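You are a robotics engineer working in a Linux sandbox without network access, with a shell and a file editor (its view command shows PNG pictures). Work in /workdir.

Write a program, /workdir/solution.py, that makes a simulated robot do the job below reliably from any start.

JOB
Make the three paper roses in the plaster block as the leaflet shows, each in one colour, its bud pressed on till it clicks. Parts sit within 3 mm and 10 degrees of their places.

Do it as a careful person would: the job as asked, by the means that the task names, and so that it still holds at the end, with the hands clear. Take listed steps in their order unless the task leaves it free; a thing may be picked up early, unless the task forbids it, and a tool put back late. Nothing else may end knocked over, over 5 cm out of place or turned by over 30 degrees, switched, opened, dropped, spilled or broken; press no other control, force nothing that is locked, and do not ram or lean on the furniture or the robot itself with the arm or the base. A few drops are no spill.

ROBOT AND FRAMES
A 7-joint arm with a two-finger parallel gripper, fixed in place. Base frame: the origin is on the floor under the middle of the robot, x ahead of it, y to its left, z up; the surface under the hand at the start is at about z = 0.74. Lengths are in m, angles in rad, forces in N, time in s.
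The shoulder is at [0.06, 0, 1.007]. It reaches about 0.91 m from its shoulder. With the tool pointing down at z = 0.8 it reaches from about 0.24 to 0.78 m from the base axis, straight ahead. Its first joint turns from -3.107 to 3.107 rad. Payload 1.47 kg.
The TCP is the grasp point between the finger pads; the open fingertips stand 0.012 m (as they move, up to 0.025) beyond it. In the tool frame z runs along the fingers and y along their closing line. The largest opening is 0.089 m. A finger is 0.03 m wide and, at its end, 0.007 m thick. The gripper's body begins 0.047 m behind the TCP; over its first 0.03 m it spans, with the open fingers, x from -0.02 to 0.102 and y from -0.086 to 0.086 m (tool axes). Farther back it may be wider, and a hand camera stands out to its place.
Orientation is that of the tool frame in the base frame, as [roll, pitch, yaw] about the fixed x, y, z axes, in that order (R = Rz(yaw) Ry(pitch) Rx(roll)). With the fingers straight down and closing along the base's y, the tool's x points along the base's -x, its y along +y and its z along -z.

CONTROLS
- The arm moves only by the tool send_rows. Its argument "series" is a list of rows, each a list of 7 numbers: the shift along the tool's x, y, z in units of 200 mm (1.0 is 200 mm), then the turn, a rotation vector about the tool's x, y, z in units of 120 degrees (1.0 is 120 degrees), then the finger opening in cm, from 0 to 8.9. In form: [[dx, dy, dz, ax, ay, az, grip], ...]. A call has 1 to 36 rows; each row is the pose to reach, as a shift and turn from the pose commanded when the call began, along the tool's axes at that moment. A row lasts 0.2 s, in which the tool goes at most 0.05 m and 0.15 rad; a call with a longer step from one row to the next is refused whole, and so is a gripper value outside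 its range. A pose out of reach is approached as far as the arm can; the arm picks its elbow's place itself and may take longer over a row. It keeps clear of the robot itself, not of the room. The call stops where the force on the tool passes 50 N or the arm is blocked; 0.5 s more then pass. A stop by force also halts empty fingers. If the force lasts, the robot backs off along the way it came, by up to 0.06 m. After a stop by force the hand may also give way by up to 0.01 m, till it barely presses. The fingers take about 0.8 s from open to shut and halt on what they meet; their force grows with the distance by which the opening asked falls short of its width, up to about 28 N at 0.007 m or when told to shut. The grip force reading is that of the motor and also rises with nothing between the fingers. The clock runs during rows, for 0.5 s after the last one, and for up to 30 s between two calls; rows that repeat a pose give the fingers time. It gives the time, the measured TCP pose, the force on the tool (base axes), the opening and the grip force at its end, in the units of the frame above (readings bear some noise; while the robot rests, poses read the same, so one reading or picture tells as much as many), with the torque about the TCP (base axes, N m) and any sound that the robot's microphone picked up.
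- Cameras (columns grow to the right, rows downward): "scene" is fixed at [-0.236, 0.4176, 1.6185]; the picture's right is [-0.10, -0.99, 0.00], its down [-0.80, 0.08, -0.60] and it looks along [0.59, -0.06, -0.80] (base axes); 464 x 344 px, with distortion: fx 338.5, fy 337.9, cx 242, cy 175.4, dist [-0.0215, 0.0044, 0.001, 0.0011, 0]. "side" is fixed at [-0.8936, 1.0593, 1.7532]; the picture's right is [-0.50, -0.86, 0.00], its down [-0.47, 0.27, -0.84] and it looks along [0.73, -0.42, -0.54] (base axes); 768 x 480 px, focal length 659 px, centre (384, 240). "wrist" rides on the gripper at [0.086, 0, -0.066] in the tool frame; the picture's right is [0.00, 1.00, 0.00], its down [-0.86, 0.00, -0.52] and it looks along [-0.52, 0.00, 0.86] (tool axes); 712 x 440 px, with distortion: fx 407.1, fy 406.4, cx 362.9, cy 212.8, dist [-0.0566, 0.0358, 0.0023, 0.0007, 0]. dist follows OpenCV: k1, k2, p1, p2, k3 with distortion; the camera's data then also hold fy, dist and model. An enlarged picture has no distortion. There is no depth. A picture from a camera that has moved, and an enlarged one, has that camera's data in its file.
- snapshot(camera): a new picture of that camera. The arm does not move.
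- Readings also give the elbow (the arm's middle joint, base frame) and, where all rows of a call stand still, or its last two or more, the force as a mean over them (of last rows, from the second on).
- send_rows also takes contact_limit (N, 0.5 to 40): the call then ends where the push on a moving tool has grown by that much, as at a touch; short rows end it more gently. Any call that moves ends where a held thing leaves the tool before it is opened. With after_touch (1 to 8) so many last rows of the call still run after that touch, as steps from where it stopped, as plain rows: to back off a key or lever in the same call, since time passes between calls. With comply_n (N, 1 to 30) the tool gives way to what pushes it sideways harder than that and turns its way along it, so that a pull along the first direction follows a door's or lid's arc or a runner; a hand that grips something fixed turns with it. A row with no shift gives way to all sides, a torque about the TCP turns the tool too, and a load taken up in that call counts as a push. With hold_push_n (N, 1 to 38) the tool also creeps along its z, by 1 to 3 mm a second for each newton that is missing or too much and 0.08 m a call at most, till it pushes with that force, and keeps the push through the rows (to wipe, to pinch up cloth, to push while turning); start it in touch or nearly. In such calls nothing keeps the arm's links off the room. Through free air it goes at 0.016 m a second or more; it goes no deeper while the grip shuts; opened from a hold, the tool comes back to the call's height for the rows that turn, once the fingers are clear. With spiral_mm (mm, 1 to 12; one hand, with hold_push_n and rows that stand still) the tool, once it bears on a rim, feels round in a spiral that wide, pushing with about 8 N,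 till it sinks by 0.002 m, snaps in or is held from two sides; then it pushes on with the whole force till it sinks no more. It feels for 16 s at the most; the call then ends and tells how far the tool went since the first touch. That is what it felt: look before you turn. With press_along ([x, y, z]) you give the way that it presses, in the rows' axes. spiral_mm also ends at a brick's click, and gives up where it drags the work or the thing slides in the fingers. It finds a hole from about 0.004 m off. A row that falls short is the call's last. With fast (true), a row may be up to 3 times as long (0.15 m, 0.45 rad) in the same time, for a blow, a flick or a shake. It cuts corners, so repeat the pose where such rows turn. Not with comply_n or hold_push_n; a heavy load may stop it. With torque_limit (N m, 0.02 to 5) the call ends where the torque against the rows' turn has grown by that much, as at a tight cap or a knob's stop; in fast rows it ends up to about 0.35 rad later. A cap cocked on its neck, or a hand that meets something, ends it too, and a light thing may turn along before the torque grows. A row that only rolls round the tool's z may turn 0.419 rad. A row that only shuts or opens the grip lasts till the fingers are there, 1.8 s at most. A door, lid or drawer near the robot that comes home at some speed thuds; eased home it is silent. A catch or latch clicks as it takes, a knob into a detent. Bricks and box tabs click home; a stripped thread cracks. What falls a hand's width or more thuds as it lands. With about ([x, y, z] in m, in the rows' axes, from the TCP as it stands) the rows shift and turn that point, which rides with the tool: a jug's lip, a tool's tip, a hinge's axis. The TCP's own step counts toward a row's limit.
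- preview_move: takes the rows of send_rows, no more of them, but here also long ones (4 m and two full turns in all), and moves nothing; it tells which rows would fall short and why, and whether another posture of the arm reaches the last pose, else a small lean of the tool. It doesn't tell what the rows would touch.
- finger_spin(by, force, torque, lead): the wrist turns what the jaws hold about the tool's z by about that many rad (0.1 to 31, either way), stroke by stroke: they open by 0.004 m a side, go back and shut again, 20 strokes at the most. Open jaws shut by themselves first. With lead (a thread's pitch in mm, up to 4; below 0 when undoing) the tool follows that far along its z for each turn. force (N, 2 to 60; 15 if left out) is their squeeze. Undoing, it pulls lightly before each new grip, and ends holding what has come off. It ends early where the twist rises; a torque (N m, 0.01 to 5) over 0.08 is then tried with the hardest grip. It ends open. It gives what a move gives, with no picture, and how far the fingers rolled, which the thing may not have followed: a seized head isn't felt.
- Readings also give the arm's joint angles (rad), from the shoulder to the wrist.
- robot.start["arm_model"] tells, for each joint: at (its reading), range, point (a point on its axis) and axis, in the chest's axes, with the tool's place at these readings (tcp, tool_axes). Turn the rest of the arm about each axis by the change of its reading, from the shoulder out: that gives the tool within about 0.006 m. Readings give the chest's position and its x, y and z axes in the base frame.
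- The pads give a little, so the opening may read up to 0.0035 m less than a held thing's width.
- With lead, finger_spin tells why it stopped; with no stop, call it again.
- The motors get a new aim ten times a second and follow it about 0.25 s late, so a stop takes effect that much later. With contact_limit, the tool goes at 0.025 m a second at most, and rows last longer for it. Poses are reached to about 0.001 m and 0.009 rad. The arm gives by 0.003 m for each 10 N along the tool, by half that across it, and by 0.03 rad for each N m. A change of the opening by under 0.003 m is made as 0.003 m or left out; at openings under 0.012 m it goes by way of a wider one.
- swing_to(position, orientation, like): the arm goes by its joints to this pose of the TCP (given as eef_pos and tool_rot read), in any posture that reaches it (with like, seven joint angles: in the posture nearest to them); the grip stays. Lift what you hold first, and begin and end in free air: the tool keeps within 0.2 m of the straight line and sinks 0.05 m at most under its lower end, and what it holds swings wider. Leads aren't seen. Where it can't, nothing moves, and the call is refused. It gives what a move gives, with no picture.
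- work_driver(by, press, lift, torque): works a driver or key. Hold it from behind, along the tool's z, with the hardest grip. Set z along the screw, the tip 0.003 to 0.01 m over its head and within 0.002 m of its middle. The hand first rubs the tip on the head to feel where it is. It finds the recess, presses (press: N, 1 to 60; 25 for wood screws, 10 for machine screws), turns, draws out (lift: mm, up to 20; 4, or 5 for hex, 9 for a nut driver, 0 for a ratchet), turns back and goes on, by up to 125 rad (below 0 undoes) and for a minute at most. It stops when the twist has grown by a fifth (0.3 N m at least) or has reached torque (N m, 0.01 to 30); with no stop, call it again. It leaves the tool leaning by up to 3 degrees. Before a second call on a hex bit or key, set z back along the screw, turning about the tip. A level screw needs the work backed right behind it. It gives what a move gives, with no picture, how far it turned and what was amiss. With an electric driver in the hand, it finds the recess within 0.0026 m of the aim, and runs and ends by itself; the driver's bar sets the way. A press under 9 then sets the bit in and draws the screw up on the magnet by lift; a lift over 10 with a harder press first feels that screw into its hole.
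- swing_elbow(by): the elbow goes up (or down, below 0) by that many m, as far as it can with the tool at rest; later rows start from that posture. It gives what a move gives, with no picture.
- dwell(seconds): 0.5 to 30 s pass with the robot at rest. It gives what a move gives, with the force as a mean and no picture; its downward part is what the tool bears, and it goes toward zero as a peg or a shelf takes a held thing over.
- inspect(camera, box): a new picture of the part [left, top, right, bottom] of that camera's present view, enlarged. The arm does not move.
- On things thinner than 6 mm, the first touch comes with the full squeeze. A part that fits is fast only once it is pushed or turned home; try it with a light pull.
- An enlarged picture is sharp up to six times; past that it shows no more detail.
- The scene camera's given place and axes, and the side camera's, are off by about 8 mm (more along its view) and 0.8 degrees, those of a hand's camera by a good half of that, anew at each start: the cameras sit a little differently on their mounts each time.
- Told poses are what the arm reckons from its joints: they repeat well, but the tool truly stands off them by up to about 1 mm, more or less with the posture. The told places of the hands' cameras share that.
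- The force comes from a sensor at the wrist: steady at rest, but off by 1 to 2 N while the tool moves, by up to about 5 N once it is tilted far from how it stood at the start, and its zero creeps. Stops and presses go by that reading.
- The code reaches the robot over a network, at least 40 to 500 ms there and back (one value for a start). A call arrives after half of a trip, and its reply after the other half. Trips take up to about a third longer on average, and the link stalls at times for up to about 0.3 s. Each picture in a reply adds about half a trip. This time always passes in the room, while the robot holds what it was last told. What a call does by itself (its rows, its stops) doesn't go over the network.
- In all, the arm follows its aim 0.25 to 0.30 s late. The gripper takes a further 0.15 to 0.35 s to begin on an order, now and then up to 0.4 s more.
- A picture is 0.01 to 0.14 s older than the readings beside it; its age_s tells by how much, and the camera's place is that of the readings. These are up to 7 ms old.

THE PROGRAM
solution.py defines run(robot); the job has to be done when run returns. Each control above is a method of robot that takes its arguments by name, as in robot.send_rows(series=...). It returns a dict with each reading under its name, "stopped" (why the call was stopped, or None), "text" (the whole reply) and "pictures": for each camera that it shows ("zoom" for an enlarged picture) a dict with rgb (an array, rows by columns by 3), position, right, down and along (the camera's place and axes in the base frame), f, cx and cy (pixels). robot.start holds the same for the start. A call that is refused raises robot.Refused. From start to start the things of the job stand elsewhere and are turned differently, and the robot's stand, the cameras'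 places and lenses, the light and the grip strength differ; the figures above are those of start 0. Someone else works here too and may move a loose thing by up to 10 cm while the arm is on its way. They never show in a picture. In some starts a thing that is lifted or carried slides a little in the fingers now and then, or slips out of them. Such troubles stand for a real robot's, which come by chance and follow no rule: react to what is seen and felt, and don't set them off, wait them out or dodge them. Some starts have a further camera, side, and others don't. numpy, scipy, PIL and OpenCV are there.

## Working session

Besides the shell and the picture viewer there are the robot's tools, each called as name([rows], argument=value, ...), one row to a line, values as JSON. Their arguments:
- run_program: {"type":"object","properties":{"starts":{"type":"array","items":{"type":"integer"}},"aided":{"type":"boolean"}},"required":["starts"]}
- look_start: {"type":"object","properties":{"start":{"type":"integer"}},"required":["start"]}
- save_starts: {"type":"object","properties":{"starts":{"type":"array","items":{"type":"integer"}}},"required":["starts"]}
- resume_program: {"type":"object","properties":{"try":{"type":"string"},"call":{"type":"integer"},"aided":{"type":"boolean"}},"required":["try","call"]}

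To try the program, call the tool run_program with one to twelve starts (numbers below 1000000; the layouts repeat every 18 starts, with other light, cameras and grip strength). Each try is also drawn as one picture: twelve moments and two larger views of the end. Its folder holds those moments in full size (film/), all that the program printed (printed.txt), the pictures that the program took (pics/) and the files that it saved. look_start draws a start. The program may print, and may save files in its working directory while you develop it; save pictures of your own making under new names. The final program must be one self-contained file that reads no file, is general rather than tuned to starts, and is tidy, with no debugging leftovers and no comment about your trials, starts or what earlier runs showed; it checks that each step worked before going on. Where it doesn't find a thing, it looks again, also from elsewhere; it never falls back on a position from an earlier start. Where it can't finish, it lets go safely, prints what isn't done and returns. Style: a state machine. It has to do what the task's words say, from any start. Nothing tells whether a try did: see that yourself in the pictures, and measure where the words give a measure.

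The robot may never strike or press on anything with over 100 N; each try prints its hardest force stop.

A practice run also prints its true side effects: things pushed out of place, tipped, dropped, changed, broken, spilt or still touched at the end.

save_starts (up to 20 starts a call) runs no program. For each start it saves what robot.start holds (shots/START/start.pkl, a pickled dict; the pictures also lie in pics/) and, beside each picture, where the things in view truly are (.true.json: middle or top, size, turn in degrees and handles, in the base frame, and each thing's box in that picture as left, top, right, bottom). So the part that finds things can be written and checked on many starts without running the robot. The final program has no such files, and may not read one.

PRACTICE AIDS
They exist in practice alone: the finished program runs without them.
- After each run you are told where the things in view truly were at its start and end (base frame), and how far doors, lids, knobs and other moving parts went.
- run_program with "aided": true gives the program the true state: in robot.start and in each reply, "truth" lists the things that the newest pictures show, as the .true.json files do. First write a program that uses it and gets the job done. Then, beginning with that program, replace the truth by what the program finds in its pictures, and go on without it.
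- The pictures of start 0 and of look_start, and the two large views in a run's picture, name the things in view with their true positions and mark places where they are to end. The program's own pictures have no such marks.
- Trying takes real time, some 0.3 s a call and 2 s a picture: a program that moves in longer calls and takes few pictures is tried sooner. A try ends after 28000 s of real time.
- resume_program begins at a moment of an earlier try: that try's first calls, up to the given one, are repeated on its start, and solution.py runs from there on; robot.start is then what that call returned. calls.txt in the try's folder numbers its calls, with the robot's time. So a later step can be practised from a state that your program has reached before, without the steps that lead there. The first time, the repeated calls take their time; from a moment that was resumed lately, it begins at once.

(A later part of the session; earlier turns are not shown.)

```bash
cd /workdir; wc -l src/*.py; cat src/i_job.py
```

```text
  311 src/a_core.py
  186 src/a_eye.py
  163 src/b_shapes.py
   29 src/c_parts.py
  173 src/d_fit.py
  183 src/e_survey.py
  157 src/f_bench.py
  123 src/g_motion.py
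  137 src/h_grasp.py
  502 src/i_job.py
 1964 total
# ---------------------------------------------------------------- the job

Step = namedtuple("Step", "shape colour rose")
LAYERS = (CALYX, LARGE, MEDIUM, SMALL, BUD)
ROSES = {RED: "red", CREAM: "cream", PINK: "pink"}
STEPS = [Step(shape, GREEN if shape in (STEM, CALYX) else colour, rose)
         for shape in (STEM, *LAYERS, None) for rose, colour in enumerate(ROSES)]
SPOT_RADIUS = {STEM: 6, CALYX: 17.5, LARGE: 26, MEDIUM: 19.5, SMALL: 13, BUD: 8}
TABLE = 740.0
HOLE_DEPTH = 35.0
TRIES = 12
HOVER = 20.0
SEARCH = [0 * Z] * 2 + [radius * heading(side * DEG) for radius, first in ((1, 0), (1.8, 30))
                        for side in first + np.array([0, 180, 60, 240, 120, 300])]


class Job:
    """The state machine. Each state is a method that returns the next one.

    The steps fit one part each; the last three, which have no shape, check a finished rose.
    """

    def __init__(self, robot):
        self.arm = Arm(robot)
        self.eye = Eye(self.arm)
        self.bench = self.pilot = None
        self.steps = list(STEPS)
        self.setbacks, self.misses, self.tried, self.searched = 0, 0, [], []
        self.part = self.views = self.held = self.placing = self.touched = self.trouble = None

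    def run(self):
        state = self.survey
        while state:
            try:
                state = state()
            except Exception as trouble:
                self.trouble = trouble
                self.setbacks += 1
                state = self.recover if self.setbacks <= TRIES else self.give_up

    @property
    def step(self):
        return self.steps[0]

    @property
    def rose(self):
        return self.bench.roses[self.step.rose]

    # ------------------------------------------------------------ states

    def survey(self):
        """Pictures of the whole bench from an arc round the robot, another one after each setback."""
        arm, kin = self.arm, self.arm.kin
        radius, shift = ((530, 0), (560, 6), (500, 3))[self.setbacks % 3]
        poses = [self.eye.facing([*kin.shoulder[:2], TABLE] + radius * heading(side),
                                 hand_axes(side + 90 * DEG, 23 * DEG), 450, (0, -62))
                 for side in (np.arange(-78, 105, 13) - shift) * DEG]
        if self.pilot:
            self.pilot.travel(poses[0])
        else:
            arm.move(Pose([*arm.aim.p[:2], max(arm.aim.p[2], TABLE + 350)], arm.aim.R))
            if not any(arm.swing(poses[0], joints) for joints in kin.postures(poses[0])):
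                raise Setback("the arm does not reach the place to look from")
        self.views = []
        for pose in poses:
            arm.move(pose, rest=1)
            self.views.append(self.eye.wide())
        if not self.pilot:
            return self.calibrate
        self.bench.follow_block(self.views)
        self.bench.update(self.views)
        return self.begin

    def calibrate(self):
        """Finds the block, and with its holes the true mount of the camera."""
        self.eye.palette = Palette(self.views)
        block = find_block(self.views, TABLE + BLOCK_SIZE[2])
        if block is None:
            raise Setback("the block is not to be seen")
        bench = Bench(block)
        bench.update(self.views)
        pilot, out, views = Pilot(self.arm, self.eye, bench), self.arm.kin.azimuth(block.p), []
        for side, pitch, distance in ((90, 31, 300), (90, 0, 170), (45, 0, 230), (0, 10, 200), (-45, 0, 230),
                                      (-90, 0, 170), (-90, 31, 300)):
            pose = self.eye.facing(block.p, hand_axes(out + side * DEG, pitch * DEG), distance)
            if pilot.roomy(bench.obstacles(), pose, pilot.MARGIN):
                pilot.travel(pose)
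                views.append(self.eye.wide())
        for view in self.views:
            view.forget()
        block = calibrate(self.eye, self.views + views, block)
        if block is None:
            raise Setback("the block's holes are not to be seen")
        if block.R[:, 0] @ heading(out + 90 * DEG) > 0:
            block = block * Pose(0 * Z, turn(Z * np.pi))
        for view in self.views:
            view.forget()
        self.bench = Bench(block)
        self.bench.update(self.views)
        self.pilot = Pilot(self.arm, self.eye, self.bench)
        return self.begin

    def begin(self):
        """Takes up the present step."""
        if not self.steps:
            return self.finish
        if self.step.shape is None:
            return self.review
        if self.rose and self.rose[-1].shape is self.step.shape:
            return self.press if self.step.shape is BUD else self.verify
        return self.align if self.held else self.locate

    def advance(self):
        self.steps.pop(0)
        self.setbacks, self.misses, self.tried, self.searched, self.touched = 0, 0, [], [], None
        return self.begin

    def locate(self):
        """Looks closely at the likely spots till the step's part is among them, at last at its seat."""
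        shape, colour, _ = self.step
        for spot in self.candidates():
            self.searched.append(spot.middle)
            radius = 78 if spot.standing else 100 if shape is STEM else 62
            self.views = self.pilot.look_at(spot.middle, radius, 14 * DEG * spot.standing)
            self.bench.blank(self.views)
            pose = self.views and self.identify(spot)
            if pose:
                self.bench.forget(spot, pose(shape.skin))
                self.part = Part(shape, colour, pose)
                return self.grasp
        if self.setbacks % 2 == 0:
            raise Setback("the part is not to be seen")
        self.assume_seated()
        return self.begin

    def grasp(self):
        """Takes the part, if possible with a grasp that also lets it be fitted."""
        arm, pilot, (shape, colour, pose) = self.arm, self.pilot, self.part
        grasp, opening = self.choose_grasp()
        tool = pose * grasp.pose
        self.tried.append(tool)
        arm.set_grip(opening)
        pilot.travel(tool.shifted(-45 * tool.axis), pose(shape.middle))
        view = self.eye.close(pose(SPIKE.middle if shape is STEM else shape.middle), 45)
        found = fit(shape, colour, [view], pose, CLOSE, Prior(pose, np.eye(3), [2, 2, 1, 0.03, 0.03, 0.05]))
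        if found.support < 0.45:
            raise Setback("the part is no longer where it was")
        tool = tool.shifted(found.pose(grasp.pose.p) - tool.p)
        pilot.slide(tool.shifted(-25 * tool.axis), 20)
        if not arm.feel(tool, 3, 4):
            raise Setback("the fingers met something on the way to the part")
        arm.pinch(grasp.width)
        if not arm.pinches or arm.opening > max(grasp.size, grasp.width) + 3:
            raise Setback("the fingers did not close on the part")
        self.carry(arm.pose.inverse() * found.pose)
        pilot.follow([(tool.shifted(15 * Z), 5), (tool.shifted(55 * Z), 20)])
        self.measure_held()
        return self.align

    def align(self):
        """Measures the target from beside its place and the held part over it, in the attitude for fitting."""
        shape = self.step.shape
        for self.placing in self.placings(self.held, self.arm.opening):
            peeks = self.pilot.peeks(self.over(0) * self.held.inverse(), self.mouth(), 7)
            if len(peeks) == 2:
                break
        else:
            return self.set_down
        views = [self.pilot.picture(pose, self.mouth() - (0 if shape is STEM else 15) * Z, 38) for pose in peeks]
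        if shape is STEM:
            self.measure_block(views)
        else:
            self.measure_rose(views)
        self.adjust_placing()
        self.bring(self.over(HOVER))
        view = self.measure_held()
        if shape is not STEM:
            self.measure_spike(views + [view.behind(self.pilot.load)])
        self.adjust_placing()
        return self.insert

    def insert(self):
        """Lowers the part into or onto its place. Where it meets a rim, the next try goes beside."""
        arm, shape, pose = self.arm, self.step.shape, self.placing.pose
        aside = SEARCH[self.misses % len(SEARCH)] * (0.9 if shape is BUD else 1.3)
        over = self.over(3).shifted(aside)
        self.bring(over, 0.35 if shape is BUD else 0.5)
        arm.clicked = False
        arm.feel(arm.aim.shifted(-9 * Z), 1, 3 if shape is STEM else 5)
        self.check_held()
        sunk = over.p[2] - (arm.pose * self.held).p[2]
        if sunk < 7:
            self.misses += 1
            self.touched = self.mouth()[2] + 3 - sunk if abs(sunk - 3) < 2.5 else None
            self.pilot.slide(arm.aim.shifted(HOVER * Z), 6)
            if self.misses % 5 == 0:
                raise Setback("the part does not go into its place")
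            return self.align
        arm.feel(Pose([*self.hole()[:2], pose.p[2]], pose.R) * self.held.inverse(), 2, 5)
        self.check_held()
        if (arm.pose * self.held).p[2] - pose.p[2] > 4:
            raise Setback("the part sticks on its way down")
        return self.release

    def release(self):
        """Lets the part settle on its seat and draws the hand off."""
        self.shift_rose((self.hole() - self.rose[-1].pose.p) * [1, 1, 0] if self.rose else 0 * Z)
        self.rose.append(self.part._replace(pose=Pose(self.seats()[0].p, self.placing.pose.R)))
        self.let_go(Z)
        return self.begin

    def verify(self):
        """Looks whether the part sits where it should; one that sits wrongly is taken again."""
        shape, colour, pose = self.rose[-1]
        point = pose((STEM.height - 15) * Z if shape is STEM else shape.middle)
        peeks = self.pilot.peeks(self.arm.aim.shifted(-30 * Z), point, 10) if self.arm.aim.distance(pose) < 220 else []
        self.views = [self.pilot.picture(tool, point, 40) for tool in peeks]
        found = self.views and seek(shape, colour, self.views, pose, [3, 3, 3, 0.1, 0.1, 0.3])
        if not (found and self.seated(found)):
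            self.views = self.pilot.look_at(pose(shape.middle), shape.radius + 25, 14 * DEG * (shape is STEM))
            found = self.views and (recognise_standing(self.views, pose.p) if shape is STEM else
                                    recognise(shape, colour, self.views, pose(shape.middle)))
        if found and self.seated(found):
            self.rose[-1] = Part(shape, colour, self.seats()[0])
            top = (shape is STEM) * COLLAR * Z
            self.shift_rose((found.pose(top) - pose(top)) * [1, 1, 0])
            return self.advance
        self.rose.pop()
        if not found or found.support < 0.5 or len(self.tried) > TRIES:
            raise Setback("the part is not on its place")
        self.part = Part(shape, colour, found.pose.shifted(np.clip(pose.p[2] - found.pose.p[2], 0, 3) * Z))
        return self.grasp

    def press(self):
        """Pushes the bud with the shut fingertips till it clicks, steering against the arm's sideways give."""
        arm, pose = self.arm, self.rose[-1].pose
        arm.set_grip(0)
        top = self.go_over(pose(BUD.height * Z), arm.kin.azimuth(pose.p))
        if arm.feel(top.shifted(-4 * Z), 1, 3) or arm.aim.p[2] > top.p[2] + 7:
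            self.rose.pop()
            raise Setback("the bud is not on its spike")
        touch, rest, way = arm.pose, arm.force[2], [arm.aim]
        while not arm.clicked and arm.force[2] - rest < 33 and len(way) < 18:
            arm.feel(arm.aim.shifted(0.7 * (touch.p - arm.pose.p) * [1, 1, 0] - 2 * Z), 0.7, 36)
            way.append(arm.aim)
        arm.follow([(pose, 2) for pose in way[::-1]] + [(way[0].shifted(3 * Z), 1.5), (way[0].shifted(40 * Z), 15)])
        if not arm.clicked:
            raise Setback("the bud does not click")
        return self.advance

    def review(self):
        """Measures how a finished rose stands in its hole."""
        shape, colour, pose = self.rose[2]
        views = self.pilot.look_at(pose(shape.middle), 42)
        found = views and seek(shape, colour, views, pose, [3, 3, 1, 0.02, 0.02, 0.05], self.rose[3:])
        if not found or found.support < 0.4:
            raise Setback("the rose is not as it was left")
        self.shift_rose(1.25 * (found.pose(shape.height * Z) - self.hole()) * [1, 1, 0]
                        - (self.rose[-1].pose.p - self.hole()) * [1, 1, 0])
        upright = np.linalg.norm((self.rose[-1].pose.p - self.hole())[:2]) < 1.5
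        return self.advance if upright or len(self.tried) > 3 else self.straighten

    def straighten(self):
        """Brings a leaning rose upright by nearly shutting the fingers round its bud."""
        arm, bud = self.arm, self.rose[-1].pose
        by = (self.hole() - bud.p) * [1, 1, 0]
        arm.set_grip(36)
        top = self.go_over(bud(BUD.height * Z) + by, np.arctan2(by[0], -by[1]))
        self.tried.append(top)
        if not arm.feel(top.shifted(-7.5 * Z), 1.5, 3):
            raise Setback("the fingers met something beside the bud")
        arm.set_grip(16.5)
        arm.set_grip(30)
        self.pilot.slide(top.shifted(40 * Z), 12)
        self.shift_rose(by)
        return self.review

    def set_down(self):
        """Lays the part on a free place, to be taken with a better grasp; opens wide, in case it is caught."""
        arm, (shape, colour, _) = self.arm, self.step
        way = resting_way(self.pilot, shape, self.held)
        if way is None:
            raise Setback("there is no place to lay the part down")
        self.pilot.travel(way.tool.shifted(40 * Z))
        arm.feel(way.tool.shifted(-2 * Z), 2, 2.5)
        middle = (arm.pose * self.held)(shape.middle)
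        self.let_go(Z)
        arm.set_grip(OPEN)
        self.bench.spots.append(Spot(colour, middle, SPOT_RADIUS[shape], False))
        self.searched = []
        if len(self.tried) > TRIES:
            raise Setback("no grasp lets the part be fitted")
        return self.survey if self.setbacks else self.begin

    def recover(self):
        """Gets the hand clear. A part that is still held well is tried again; else the bench is mapped anew."""
        arm = self.arm
        if not self.pilot:
            return self.survey
        if not self.held:
            self.let_go(-arm.aim.axis)
            return self.survey
        offset = (arm.pose * self.held).p - self.mouth()
        arm.move(arm.aim.shifted(np.clip(35 - offset[2], 1, 80) * Z), 10, rest=1)
        if not arm.pinches and np.linalg.norm(offset[:2]) < 30:
            self.assume_seated()
        if isinstance(self.trouble, Slip) or not arm.pinches or self.setbacks % 3 == 0:
            return self.set_down
        self.measure_held()
        return self.align

    def finish(self):
        print("The three roses are made.")

    def give_up(self):
        """Lays down what the hand holds, draws it off and tells what is left."""
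        if self.held:
            with suppress(Exception):
                self.set_down()
        with suppress(Exception):
            self.let_go(Z)
        left = [f"{shape.name if shape else 'check'} of the {list(ROSES.values())[rose]} rose"
                for shape, _, rose in self.steps]
        print(f"Stopped because {self.trouble}. Not done: {', '.join(left)}.")

    # ------------------------------------------------------------ what the states share

    def candidates(self):
        """The spots that may be the step's part, the likeliest and least searched first."""
        shape, colour, _ = self.step

        def doubt(spot):
            size = 0 if spot.standing else abs(np.log(spot.radius / SPOT_RADIUS[shape])) + 0.5 * (shape is STEM)
            looks = sum(np.linalg.norm(spot.middle - old) < 20 for old in self.searched)
            return size + 0.4 * looks + max(0.0, -self.bench.on_mat(spot.middle) - 100) / 300

        spots = [spot for spot in self.bench.spots if spot.colour == colour and spot.standing <= (shape is STEM)]
        return [spot for spot in sorted(spots, key=doubt) if doubt(spot) < 1 + 0.5 * self.setbacks][:4]

    def identify(self, spot):
        """The pose of the step's part if the views show it at or near a spot."""
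        shape, colour, _ = self.step
        if shape is STEM:
            found = (recognise_standing(self.views, spot.middle - STEM.middle) if spot.standing else
                     find_lying_stem(self.views, spot.middle, self.bench.table))
            return found.pose if min(found.support, found.detail) > 0.5 else None
        near = [other for other in find_spots(local_mosaic(self.views, spot.middle, 60, 1.0), self.bench.table)
                if other.colour == colour]
        for other in sorted(near, key=lambda other: np.linalg.norm(other.middle - spot.middle))[:2]:
            found = recognise(shape, colour, self.views, other.middle)
            if found.support > 0.55 and colour_share(shape, colour, self.views, found.pose) > 0.6:
                return found.pose
        return None

    def hole(self):
        return self.bench.block(HOLES[self.step.rose] * X)

    def seats(self):
        """The poses, all alike, that the step's part is to end in."""
        shape, block = self.step.shape, self.bench.block
        if shape is STEM:
            return [Pose(self.hole() - HOLE_DEPTH * Z, block.R)]
        level = LAYERS.index(shape)
        spins = np.arange(0, 360, 15) if shape is BUD else np.arange(0, 360, 60) + 30 * (level % 2)
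        return [Pose(self.rose[0].pose((COLLAR + level * Bowl.HUB) * Z), block.R @ turn(Z * spin * DEG))
                for spin in spins]

    def assume_seated(self):
        """Puts the step's part on its seat in the map, where it will be checked next."""
        shape, colour, _ = self.step
        self.rose[:] = [part for part in self.rose if part.shape is not shape] + [Part(shape, colour, self.seats()[0])]

    def seated(self, found):
        """Whether a fit shows the step's part on its seat."""
        seat = min(self.seats(), key=found.pose.angle)
        return (found.support > 0.5 and found.pose.angle(seat) < (8.5 if self.setbacks else 6) * DEG
                and found.pose.p[2] - seat.p[2] < 2.5 and found.pose.distance(seat) < 7)

    def mouth(self):
        """Where the part first meets its place: at the hole's rim or the spike's tip."""
        return self.hole() if self.step.shape is STEM else self.rose[0].pose(STEM.height * Z)

    def over(self, height):
        """The part's pose for fitting, so far over the mouth."""
        return Pose(self.mouth() + height * Z, self.placing.pose.R)

    def choose_grasp(self):
        """The grasp, with the opening to come with, that is best for taking and fitting together."""
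        shape, _, pose = self.part
        known = self.bench.obstacles(pose(shape.middle))
        near = known if shape is STEM else np.r_[known, self.bench.clutter(self.views, self.part)]
        best, fitting = (np.inf, None, None), {}
        for cost, grasp, opening in picks(self.bench, near, self.part):
            tool = pose * grasp.pose
            cost += 4 * sum(tool.distance(old) < 30 and tool.angle(old) < 25 * DEG for old in self.tried)
            if cost + fitting.get(grasp.family, 0) < best[0] and all(
                    self.pilot.reaches(known, tool.shifted(by)) for by in (0 * Z, -45 * tool.axis, 55 * Z)):
                if grasp.family not in fitting:
                    ways = self.placings(grasp.pose.inverse(), grasp.width)
                    fitting[grasp.family] = min([way.cost for way in ways] + [12])
                best = min(best, (cost + fitting[grasp.family], grasp, opening), key=lambda entry: entry[0])
        if best[1] is None:
            raise Setback("the fingers can't get at the part")
        return best[1:]

    def placings(self, held, width):
        """The ways to fit the part; a stem that is held from the side may first be stood in turned wrongly."""
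        obstacles, seats = self.bench.obstacles(), self.seats()
        ways = placings(self.pilot, obstacles, seats, held, width)
        if self.step.shape is STEM and not ways and abs(held.axis[2]) < 0.7:
            seats = [seats[0] * Pose(0 * Z, turn(Z * spin * DEG)) for spin in range(0, 360, 15)]
            ways = [way._replace(cost=way.cost + 3) for way in placings(self.pilot, obstacles, seats, held, width)]
        return ways

    def adjust_placing(self):
        """Keeps to the chosen way of fitting, with the latest measures."""
        tool, ways = self.placing.tool, self.placings(self.held, self.arm.opening)
        self.placing = min(ways, key=lambda way: way.tool.angle(tool), default=None)
        if self.placing is None or self.placing.tool.angle(tool) > 25 * DEG:
            raise Setback("the part has shifted in the fingers")

    def carry(self, held):
        self.held = held
        self.pilot.load = held and held(self.step.shape.skin)

    def let_go(self, away):
        """Opens the fingers a little, if they hold something, and draws the hand off."""
        if self.arm.pinches:
            self.arm.set_grip(self.arm.opening + RELEASE + 2)
        self.carry(None)
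        clear = self.arm.aim.shifted(20 * away)
        self.arm.follow([(clear, 7), (clear.shifted(30 * Z), 15)], rest=1)

    def go_over(self, point, side):
        """Goes over a point, fingers down and closing about across a heading; gives the pose with the tips at it."""
        obstacles = self.bench.obstacles()
        for change in np.array([0, 180, 25, -155, -25, 155, 50, -130, -50, 130, 90, -90]) * DEG:
            tool = Pose(point + finger_reach(self.arm.opening) * Z, hand_axes(side + change))
            if self.pilot.roomy(obstacles, tool.shifted(14 * Z), 6):
                self.pilot.travel(tool.shifted(14 * Z))
                return tool
        raise Setback("the bud can't be reached from above")

    def check_held(self):
        if not self.arm.pinches:
            raise Slip("the part has slipped out")

    def measure_held(self):
        """Fits the part as it sits in the fingers; gives the picture."""
        shape = self.step.shape
        self.check_held()
        pose = self.arm.pose * self.held
        view = self.eye.close(pose(shape.middle), max(shape.radius + 8, 28))
        found = recognise_held(shape, view, pose, self.arm.opening)
        if found.support < 0.5:
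            raise Slip("the part is not in the fingers as it should be")
        self.carry(view.tool.inverse() * found.pose)
        return view

    def measure_block(self, views):
        block = self.bench.block
        found = fit(BLOCK, None, views, block, CLOSE, Prior(block, np.eye(3), [2, 2, 0.7, 1e-4, 1e-4, 0.005]))
        if found.detail < 0.4:
            raise Setback("the hole is not where it was")
        self.bench.move_block(found.pose)

    def measure_rose(self, views):
        """Finds the rose by its top part."""
        shape, colour, pose = self.rose[-1]
        found = seek(shape, colour, views, pose, [3, 3, 1, 0.03, 0.03, 0.05])
        if found.support < 0.4:
            raise Setback("the rose is not as it was left")
        point = COLLAR * Z if shape is STEM else 0 * Z
        self.shift_rose(found.pose(point) - pose(point))

    def measure_spike(self, views):
        """Finds the spike's tip; once the part has touched it, its height is known."""
        if self.touched:
            self.shift_rose((self.touched - self.mouth()[2]) * Z)
        spread = [1.2, 1.2, 0.2 if self.touched else 0.7, 0.005, 0.005, 1e-3]
        found = seek(SPIKE, None, views, self.rose[0].pose, spread, self.rose[1:])
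        if found.support > 0.5:
            self.shift_rose(found.pose(STEM.height * Z) - self.mouth())

    def shift_rose(self, by):
        self.rose[:] = [part._replace(pose=part.pose.shifted(by)) for part in self.rose]

    def bring(self, pose, tolerance=3.0):
        """Brings the held part over to a pose; where the joints stick short of it, comes from the other side."""
        goal, aim = pose * self.held.inverse(), self.arm.aim
        level = max(aim.p[2], goal.p[2])
        self.pilot.follow([(Pose([*aim.p[:2], level], aim.R), 10), (Pose([*goal.p[:2], level], goal.R), 20),
                           (goal, 12)])
        for _ in range(4):
            miss = (pose.p - (self.arm.pose * self.held).p) * [1, 1, 0]
            if np.linalg.norm(miss) < tolerance:
                break
            self.pilot.follow([(goal.shifted(3 * unit(miss)), 3)] * 2 + [(goal, 1.5)])


def run(robot):
    Job(robot).run()
```

```bash
cd /workdir; cat src/h_grasp.py src/g_motion.py src/f_bench.py
```

```text
# ---------------------------------------------------------------- choosing grasps

Grasp = namedtuple("Grasp", "pose size width cost family")
Placing = namedtuple("Placing", "pose tool cost")
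RELEASE = 8.0
MAX_DROP = 8


def grasp_at(tips, axes, size, width, cost, *family):
    """A grasp in the part's frame, from the middle of the fingertips.

    The part gives from its size to the width. Grasps of one family differ only by the part's symmetry.
    """
    return Grasp(Pose(tips - finger_reach(width) * axes[:, 2], axes), size, width, cost, family)


def tips_round(point, axes, slant, depth):
    """The middle of slanting fingertips that take in a point and end only so far below it."""
    beyond = depth if slant == 0 else 0.65 * depth
    inset = min(15.0, (depth - beyond * np.cos(slant) + 1e-6) / max(abs(np.sin(slant)), 1e-9))
    return point + np.sign(slant) * (15 - inset) * axes[:, 0] + beyond * axes[:, 2]


def bowl_grasps(shape):
    """Across the rim, the calyx only by two of its points; or from the back, slanting so as to turn it over."""
    width = {CALYX: 52.7, LARGE: 52.5, MEDIUM: 40.7, SMALL: 28.0}[shape]
    for side in range(30, 390, 60 if shape is CALYX else 15):
        cost = 0.3 * (side % 60 != 30)
        for pitch, depth in [(0, 4.5)] + [(pitch, 7) for pitch in (0, 15, -15, 30, -30, 45, -45, 60, -60)]:
            axes = hand_axes(side * DEG, pitch * DEG)
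            yield grasp_at(shape.height * Z + depth * axes[:, 2], axes, 2 * shape.span, width,
                           cost + abs(pitch) / 15 + 7 - depth, side % 60, pitch, depth)
        for pitch, awkwardness in ((-33, 2), (-22, 5), (58, 2), (45, 5)):
            axes = np.diag([1, -1, -1]) @ hand_axes(side * DEG, pitch * DEG)
            yield grasp_at(tips_round((shape.height - 5) * Z, axes, pitch * DEG, 3.8), axes, 2 * shape.span, width,
                           cost + awkwardness, pitch)


def stem_grasps():
    """By the spike: from above with the leaves out of the camera's way, or from the side."""
    for side, pitch in itertools.product((90, 70, 110, 50, 130, -90, -70, -110, -50, -130), (0, 15, -15, 30, 45)):
        yield grasp_at((COLLAR + 4 + 6.5 * abs(np.tan(pitch * DEG))) * Z, hand_axes(side * DEG, pitch * DEG), 20, 4,
                       abs(pitch) / 15 + abs(abs(side) - 90) / 60, side, pitch)
    for side, pitch in itertools.product(range(0, 360, 10), (90, 110, 130, -90, -70, -50)):
        axes = hand_axes(side * DEG, pitch * DEG)
        yield grasp_at(tips_round(125 * Z, axes, abs(wrap(pitch - 90, 180)) * DEG, 4.5), axes, 10, 4, 2, side, pitch)


def bud_grasps():
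    """By its upper half, to be fitted; or any way, to be laid down better. Its upper side counts as x."""
    for side in range(0, 360, 15):
        for pitch, beyond in ((90, 5), (90, 3), (78, 0), (45, 0), (30, -4), (15, -9), (0, -15)):
            axes = hand_axes(side * DEG, pitch * DEG)
            corner = beyond * heading(side * DEG) + (13 if pitch > 30 else 16) * Z
            yield grasp_at(corner + 15 * axes[:, 0], axes, 15.6, 15, (5 - beyond) / 4 if pitch > 45 else pitch / 15,
                           pitch, beyond)
    for side, slant in itertools.product(range(0, 360, 90), (0, 15, 30, 45)):
        axes = turn(-Y * np.pi / 2).T @ hand_axes(side * DEG, slant * DEG)
        size = 28.0 if side % 180 else 15.6
        yield grasp_at(tips_round(14 * Z, axes, slant * DEG, 5.2), axes, size, size - 0.5, 2 + side % 180 / 60,
                       side, slant, None)


GRASPS = {STEM: list(stem_grasps()), BUD: list(bud_grasps()),
          **{shape: list(bowl_grasps(shape)) for shape in (CALYX, LARGE, MEDIUM, SMALL)}}


def picks(bench, obstacles, part):
    """The free grasps of a part, each with its cost and the opening to come with, the best first."""
    obstacles = obstacles[np.linalg.norm(obstacles[:, :3] - part.pose.p, axis=1) < 420]
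    upward = Pose(0 * Z, turn(Z * np.arctan2(part.pose.R[2, 1], part.pose.R[2, 0]) * (part.shape is BUD)))
    found = []
    for grasp in GRASPS[part.shape]:
        grasp = grasp._replace(pose=upward * grasp.pose)
        tool = part.pose * grasp.pose
        slant = np.pi - tool.tilt
        if slant > 65 * DEG:
            continue
        options = []
        for spare in (12, 7):
            gap = min(bench.clearance(obstacles, tool.shifted(-back * tool.axis), opening) for back, opening in
                      ((0, grasp.width), (0, grasp.size + spare), (20, grasp.size + spare), (45, grasp.size + spare)))
            options.append((max(0.0, 4 - gap) + (12 - spare) / 5, gap, grasp.size + spare))
            if gap > 4:
                break
        penalty, gap, opening = min(options)
        if gap > 0.5:
            found.append((grasp.cost + penalty + slant / (30 * DEG), grasp, opening))
    return sorted(found, key=lambda pick: pick[0])


def strain(joints):
    """A cost for postures near the ends of the joints' ranges or near a straight wrist."""
    excess = [1.3 - joints[3], joints[3] - 2.6, 0.5 - abs(joints[5]), joints[5] - 2.3, abs(joints[6]) - 2.3]
    return abs(joints[4]) / 2 + 4 * np.maximum(excess, 0).sum()


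def placings(pilot, obstacles, targets, held, width):
    """The ways to bring a held part to one of its target poses, or so far over it that the fingers fit."""
    kin, found = pilot.kin, []
    for target in targets:
        drop, lack = 0, np.inf
        while lack > 0 and drop <= MAX_DROP:
            pose = target.shifted(drop * Z)
            tool = pose * held.inverse()
            lack = 2 - min(pilot.bench.clearance(obstacles, tool, opening) for opening in (width, width + RELEASE))
            drop += max(0.0, np.ceil(lack))
        postures = kin.postures(tool) if lack <= 0 else []
        if postures and kin.postures(tool.shifted(70 * Z)):
            joints = postures[0]
            room = pilot.bench.clearance(obstacles, tool.shifted(40 * Z), width)
            forearm = pilot.forearm_gap(obstacles, joints)
            if forearm > 10:
                found.append(Placing(pose, tool, drop / 2 + strain(joints) + max(0.0, 35 - min(room, forearm)) / 8))
    return sorted(found, key=lambda placing: placing.cost)


def resting_way(pilot, shape, held):
    """The best way to lay a held part on a free place: a bowl as upright as can be, others on their side."""
    bench, obstacles, found = pilot.bench, pilot.bench.obstacles(), []
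    for rank, place in enumerate(bench.free_places(pilot.kin.shoulder, shape.radius)):
        for side, pitch in itertools.product(range(0, 360, 30), (-42, -35, -25, -12, 0, 15, 30, 45, 57, 65, 72)):
            axes = hand_axes(side * DEG, pitch * DEG) @ held.R
            pose = Pose(place - axes @ shape.middle, axes)
            pose = pose.shifted((place[2] - pose(shape.skin)[:, 2].min()) * Z)
            wrong = pose.tilt if isinstance(shape, Bowl) else abs(pose.tilt - np.pi / 2)
            inward = max(0.0, -pose.axis @ heading(pilot.kin.azimuth(place))) * (shape is BUD)
            found.append((rank + wrong / (3 * DEG) + 6 * inward, pose))
    best = None
    for cost, pose in sorted(found, key=lambda entry: entry[0]):
        if best and cost >= best.cost:
            break
        for way in placings(pilot, obstacles, [pose], held, pilot.arm.opening):
            roomy = bench.clearance(obstacles, way.tool.shifted(50 * Z), OPEN) > 5
            if roomy and (best is None or cost + way.cost < best.cost):
                best = way._replace(cost=cost + way.cost)
    return best
# ---------------------------------------------------------------- moving about

class Pilot:
    """Takes the hand from place to place without touching anything."""

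    MARGIN = 25.0

    def __init__(self, arm, eye, bench):
        self.arm, self.kin, self.eye, self.bench = arm, arm.kin, eye, bench
        self.load = None

    def forearm_gap(self, obstacles, joints):
        points = self.kin.forward(joints)[1]
        return np.min(cdist(np.linspace(points[3], points[5], 6), obstacles[:, :3]) - obstacles[:, 3]) - 60

    def gap(self, obstacles, tool, joints):
        """The least gap between the things and the hand or the forearm."""
        return min(self.forearm_gap(obstacles, joints),
                   self.bench.clearance(obstacles, tool, self.arm.opening, self.load))

    def roomy(self, obstacles, tool, margin):
        """Whether the arm can stand at a pose with this gap."""
        return any(self.gap(obstacles, tool, joints) >= margin for joints in self.kin.postures(tool))

    def reaches(self, obstacles, tool):
        return any(self.forearm_gap(obstacles, joints) > 10 for joints in self.kin.postures(tool))

    def line(self, obstacles, start, goal, joints, widening=0.0):
        """Joint angles after a straight move, or None unless the gap keeps up with that at its ends."""
        length = start.distance(goal) + 150 * start.angle(goal)
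        shares, gaps = np.linspace(0, 1, int(length / 15) + 2), []
        for share in shares:
            tool = start.toward(goal, share)
            joints = self.kin.solve(tool, joints)
            if joints is None:
                return None
            gaps.append(self.gap(obstacles, tool, joints))
        needed = np.minimum(gaps[0] + widening * length * shares, gaps[-1] + widening * length * (1 - shares))
        return joints if np.all(gaps > np.minimum(needed, self.MARGIN) - 2) else None

    def arc_is_free(self, obstacles, first, last):
        postures = np.linspace(first, last, int(abs(last - first).max() / 0.06) + 2)
        return all(self.gap(obstacles, self.kin.forward(q)[0], q) > self.MARGIN for q in postures)

    def exit(self, obstacles, tool, joints, height):
        """A pose, with its joint angles, that lifts the hand straight to a height over the table."""
        points = np.r_[corners(finger_boxes(self.arm.opening)).reshape(-1, 3), corners(BODY_BOXES).reshape(-1, 3)]
        points = points if self.load is None else np.r_[points, self.load]
        rise = max(0.0, self.bench.table + height - tool(points)[:, 2].min())
        for inward in (0, 0.3, 0.7, -0.3):
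            above = tool.shifted(rise * (Z - inward * heading(self.kin.azimuth(tool.p))))
            reached = self.line(obstacles, tool, above, joints)
            if reached is not None:
                return above, reached
        return None

    def routes(self, obstacles, goal):
        """Free ways up, over by the joints and down: the poses at both ends of the arc, and its last posture."""
        postures = self.kin.postures(goal)
        for heights in ((90, 90), (90, 190), (190, 90), (190, 190), (260, 260), (330, 260), (260, 330), (330, 330),
                        (420, 420)):
            out = self.exit(obstacles, self.arm.aim, self.arm.joints, heights[0])
            for joints in postures if out else ():
                over = self.exit(obstacles, goal, joints, heights[1])
                if over and self.arc_is_free(obstacles, out[1], over[1]):
                    yield out[0], *over

    def travel(self, goal, without=None):
        """Goes straight to a near pose, else by a route, which is checked anew from each posture on the way."""
        arm, obstacles, refusals = self.arm, self.bench.obstacles(without), 0
        if (arm.aim.distance(goal) < 250 and arm.aim.angle(goal) < 1
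                and self.line(obstacles, arm.aim, goal, arm.joints, 0.2) is not None):
            return self.slide(goal)
        for _ in range(25):
            route = next(itertools.islice(self.routes(obstacles, goal), refusals // 2, None), None)
            if route is None:
                break
            out, over, joints = route
            pieces = int(abs(joints - arm.joints).max() / (0.5 if refusals % 2 else 1.3)) + 1
            posture = arm.joints + (joints - arm.joints) / pieces
            if arm.aim.distance(out) > 3:
                self.slide(out)
            elif not arm.swing(over if pieces == 1 else self.kin.forward(posture)[0], posture):
                refusals += 1
            elif pieces == 1:
                return self.slide(goal)
        raise Setback("there is no free way")

    def slide(self, goal, step=35.0):
        if self.arm.aim.distance(goal) + 100 * self.arm.aim.angle(goal) > 0.2:
            self.follow([(goal, step)])

    def follow(self, legs):
        if not self.arm.follow(legs, rest=1):
            raise Setback(self.arm.reply["stopped"] or "the arm did not get there")

    def look_at(self, point, radius, slant=0.0):
        """Two close pictures of a point from above, a hand's width apart; none if there is no room."""
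        obstacles, out = self.bench.obstacles(), self.kin.azimuth(point)
        for distance, pitch, side in itertools.product((250, 300, 360), (0, 12, -15), (0, 45, -45, 90, -90)):
            axes = hand_axes(out + side * DEG, NADIR - slant + pitch * DEG)
            pair = [self.eye.facing(point, axes, distance, (aside, -25)) for aside in (55, -55)]
            if all(self.roomy(obstacles, tool, self.MARGIN + 5) for tool in pair):
                return [self.picture(tool, point, radius) for tool in sorted(pair, key=self.arm.aim.distance)]
        return []

    def picture(self, tool, point, radius):
        self.travel(tool)
        return self.eye.close(point, radius, self.load)

    def peeks(self, tool, point, radius):
        """Poses near one of the tool, in its attitude, that show a point from its left and its right."""
        obstacles, found = self.bench.obstacles(), []
        back = -unit((tool.R[:, 0] + tool.axis) * [1, 1, 0])
        for side in (1, -1, 0):
            for aside, up, behind in ((30, 30, 30), (30, 40, 40), (30, 60, 15), (30, 80, 0), (45, 10, 60),
                                      (35, 5, 90), (50, 30, 60), (30, 15, 115), (50, 60, 60)):
                pose = tool.shifted(up * Z + behind * back + side * aside * tool.R[:, 1])
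                if (len(found) < 2 and self.eye.sees(pose, point, radius, self.load)
                        and self.roomy(obstacles, pose, 8)):
                    found.append(pose)
                    break
        return sorted(found, key=self.arm.aim.distance)
# ---------------------------------------------------------------- what is known of the bench

Part = namedtuple("Part", "shape colour pose")


def balls(points, radius):
    points = np.reshape(points, (-1, 3))
    return np.column_stack([points, np.broadcast_to(radius, len(points))])


def lattice(spacing, *spans):
    ticks = [np.linspace(low, high, int(np.ceil((high - low) / spacing)) + 1) for low, high in spans]
    return np.array(list(itertools.product(*ticks)))


ROBOT_BODY = np.r_[balls(lattice(35, (-125, -125), (180, 180), (740, 1500)), 35),
                   balls(lattice(35, (60, 60), (0, 0), (740, 1010)), 70)]


class Bench:
    """The places of the things, and the room that they leave for the hand. Obstacles are balls."""

    def __init__(self, block):
        self.block = block
        self.table = block.p[2] - BLOCK_SIZE[2]
        self.leaflet = None
        self.spots = []
        self.roses = [[], [], []]
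        self.mosaic, self.mats, self.free = None, None, None

    def update(self, views):
        """Maps the mats and the loose parts anew."""
        self.leaflet = find_leaflet(views, self.block, self.table) or self.leaflet
        self.blank(views)
        self.mosaic = bench_mosaic(views, 2.0)
        mat = np.uint8(self.mosaic.shares(self.table + MAT_THICKNESS)[MAT] > 0.7)
        self.free = cv2.morphologyEx(mat, cv2.MORPH_OPEN, disc(3))
        count, labels, stats, _ = cv2.connectedComponentsWithStats(self.free)
        self.mats = np.zeros_like(mat)
        for k in range(1, count):
            frame = cv2.minAreaRect(cv2.findNonZero(np.uint8(labels == k)))
            if stats[k, cv2.CC_STAT_AREA] > max(0.6 * np.prod(frame[1]), 8000):
                cv2.fillConvexPoly(self.mats, np.int32(np.rint(cv2.boxPoints(frame))), 1)
        self.mats = 2 * (cv2.distanceTransform(self.mats, cv2.DIST_L2, 5)
                         - cv2.distanceTransform(1 - self.mats, cv2.DIST_L2, 5))
        stems = find_standing_stems(views, self.table)
        for view in views:
            view.hide([stem.middle - STEM.middle + lattice(70, (-25, 25), (-25, 25), (45, 75)) for stem in stems],
                      GREEN)
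        self.spots = stems + find_spots(self.mosaic, self.table)

    def forget(self, spot, points):
        """Drops a spot, and those of its colour that lie on a part given by its points."""
        self.spots = [other for other in self.spots if other is not spot and not (
            other.colour == spot.colour and cdist([other.middle[:2]], points[:, :2]).min() < 6)]

    def blank(self, views):
        """Takes the block, the roses and the leaflet out of the views' colour classes."""
        bodies = [self.block(lattice(300, (-121, 121), (-32, 32), (-50, 2)))]
        bodies += [part.pose(1.1 * (part.shape.skin - part.shape.middle) + part.shape.middle)
                   for rose in self.roses for part in rose]
        if self.leaflet:
            bodies.append(self.leaflet(lattice(500, (-214, 214), (-4, 345), (0, 0))))
            bodies.append(self.leaflet.p + lattice(500, (-214, 214), (0, 190), (0, 0))
                          @ (self.leaflet.R @ turn(-X * LEAFLET_SLOPE)).T)
        for view in views:
            view.hide(bodies)

    def on_mat(self, points):
        """How far points lie within the edge of a mat; below 0 outside."""
        index = np.rint((np.asarray(points)[..., :2] - self.mosaic.low) / self.mosaic.cell)
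        index = np.clip(index, 0, np.array(self.mosaic.shape) - 1).astype(int)
        return self.mats[index[..., 0], index[..., 1]]

    def floor(self, points):
        return self.table + MAT_THICKNESS * (self.on_mat(points) > -2)

    def free_places(self, shoulder, radius):
        """A few places on the mats with room for a part, within easy reach."""
        cells = self.mosaic.place(np.moveaxis(np.indices(self.mosaic.shape), 0, -1))
        room = cv2.distanceTransform(self.free, cv2.DIST_L2, 5) * self.mosaic.cell
        for spot in self.spots:
            room = np.minimum(room, np.linalg.norm(cells - spot.middle[:2], axis=2) - spot.radius)
        reach = np.linalg.norm(cells - shoulder[:2], axis=2)
        score = np.where(room > radius + 8, np.minimum(room, radius + 35) - 0.15 * abs(reach - 520), -np.inf)
        places = []
        while len(places) < 5 and score.max() > -np.inf:
            place = cells[np.unravel_index(score.argmax(), score.shape)]
            places.append(np.r_[place, self.table + MAT_THICKNESS])
            score[np.linalg.norm(cells - place, axis=2) < 60] = -np.inf
        return places

    def follow_block(self, views):
        """Takes the block, with its roses, to another place if the views show it better there."""
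        def refine(pose):
            prior = Prior(pose, np.eye(3), [8, 8, 0.1, 1e-4, 1e-4, 0.1])
            return fit(BLOCK, None, facing_views(views, pose.p, 4), pose, (*COARSE, 1.5), prior)

        rough = find_block(views, self.block.p[2])
        if rough:
            change = wrap(rough.spin - self.block.spin, np.pi)
            here, there = refine(self.block), refine(Pose(rough.p, turn(Z * change) @ self.block.R))
            best = max(here, there, key=merit).pose
            if best.distance(self.block) + 80 * best.angle(self.block) > 2.5:
                self.move_block(best)

    def move_block(self, block):
        change = block * self.block.inverse()
        self.roses = [[part._replace(pose=change * part.pose) for part in rose] for rose in self.roses]
        self.block = block

    def obstacles(self, without=None):
        """All that is known to stand on the table, but for the low things round a point."""
        shell = lattice(9, (-113, 113), (-24, 24), (-45, -5))
        shell = shell[(abs(shell[:, 0]) > 112) | (abs(shell[:, 1]) > 23) | (shell[:, 2] > -6)]
        found = [ROBOT_BODY, balls(self.block(shell), 10)]
        if self.leaflet:
            found.append(balls(self.leaflet(lattice(14, (-210, 210), (0, 335), (0, 0))), 13))
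        found += [balls(part.pose(part.shape.skin), 0.3) for rose in self.roses for part in rose]
        for spot in self.spots:
            gap = np.inf if without is None else np.linalg.norm((spot.middle - without)[:2])
            if spot.standing and gap > 15:
                found.append(balls(spot.middle + np.outer([-55, -10, 25, 45, 63], Z), [16, 36, 12, 12, 12]))
            elif not spot.standing and gap > 60 and self.on_mat(spot.middle) > -200:
                found.append(balls(spot.middle - 4 * Z, max(spot.radius, 11) + 6))
        return np.concatenate(found)

    def clutter(self, views, part):
        """Pegs, sockets and other parts that close views show round a part, as short posts."""
        middle = part.pose(part.shape.middle)
        mosaic = local_mosaic(views, middle, 66, 1.5)
        cells = mosaic.place(np.moveaxis(np.indices(mosaic.shape), 0, -1))
        cells = np.dstack([cells, np.full(mosaic.shape, self.table + 18)])
        outline = part.pose(part.shape.middle + 1.08 * (part.shape.skin - part.shape.middle))
        foreign, bare = np.zeros((2, *mosaic.shape), bool)
        for view in views:
            pixels = view.project(cells)
            classes = np.where(view.sample(view.outline_mask([outline]), pixels), HIDDEN,
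                               view.sample(view.classes, pixels))
            wood = self.on_mat(view.on_plane(pixels, self.table + MAT_THICKNESS)) > 7
            thing = (classes >= GREEN) | (classes == WOOD) & wood
            foreign |= thing
            bare |= ~thing & (classes != HIDDEN)
        posts = cv2.morphologyEx(np.uint8(foreign & ~bare), cv2.MORPH_OPEN, np.ones((3, 3))) > 0
        return balls([cells[::2, ::2][posts[::2, ::2]] + Z * z for z in (-8, 0, 7)], 3)

    def clearance(self, obstacles, tool, opening, load=None):
        """The least gap between the hand, with its load (points in the tool frame), and the things."""
        boxes = np.r_[finger_boxes(opening), BODY_BOXES]
        ends = tool(corners(boxes).reshape(-1, 3))
        if load is not None:
            boxes = np.r_[boxes, [np.column_stack([load.min(axis=0), load.max(axis=0)])]]
            ends = np.r_[ends, tool(load)]
        points = tool.local(obstacles[:, :3])
        near = cv2.inRange(points[:, None], boxes[..., 0].min(axis=0) - 60, boxes[..., 1].max(axis=0) + 60)[:, 0] > 0
        gaps = box_distance(points[near], boxes) - obstacles[near, 3]
        return min(np.min(ends[:, 2] - self.floor(ends)), np.min(gaps, initial=45.0))
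```

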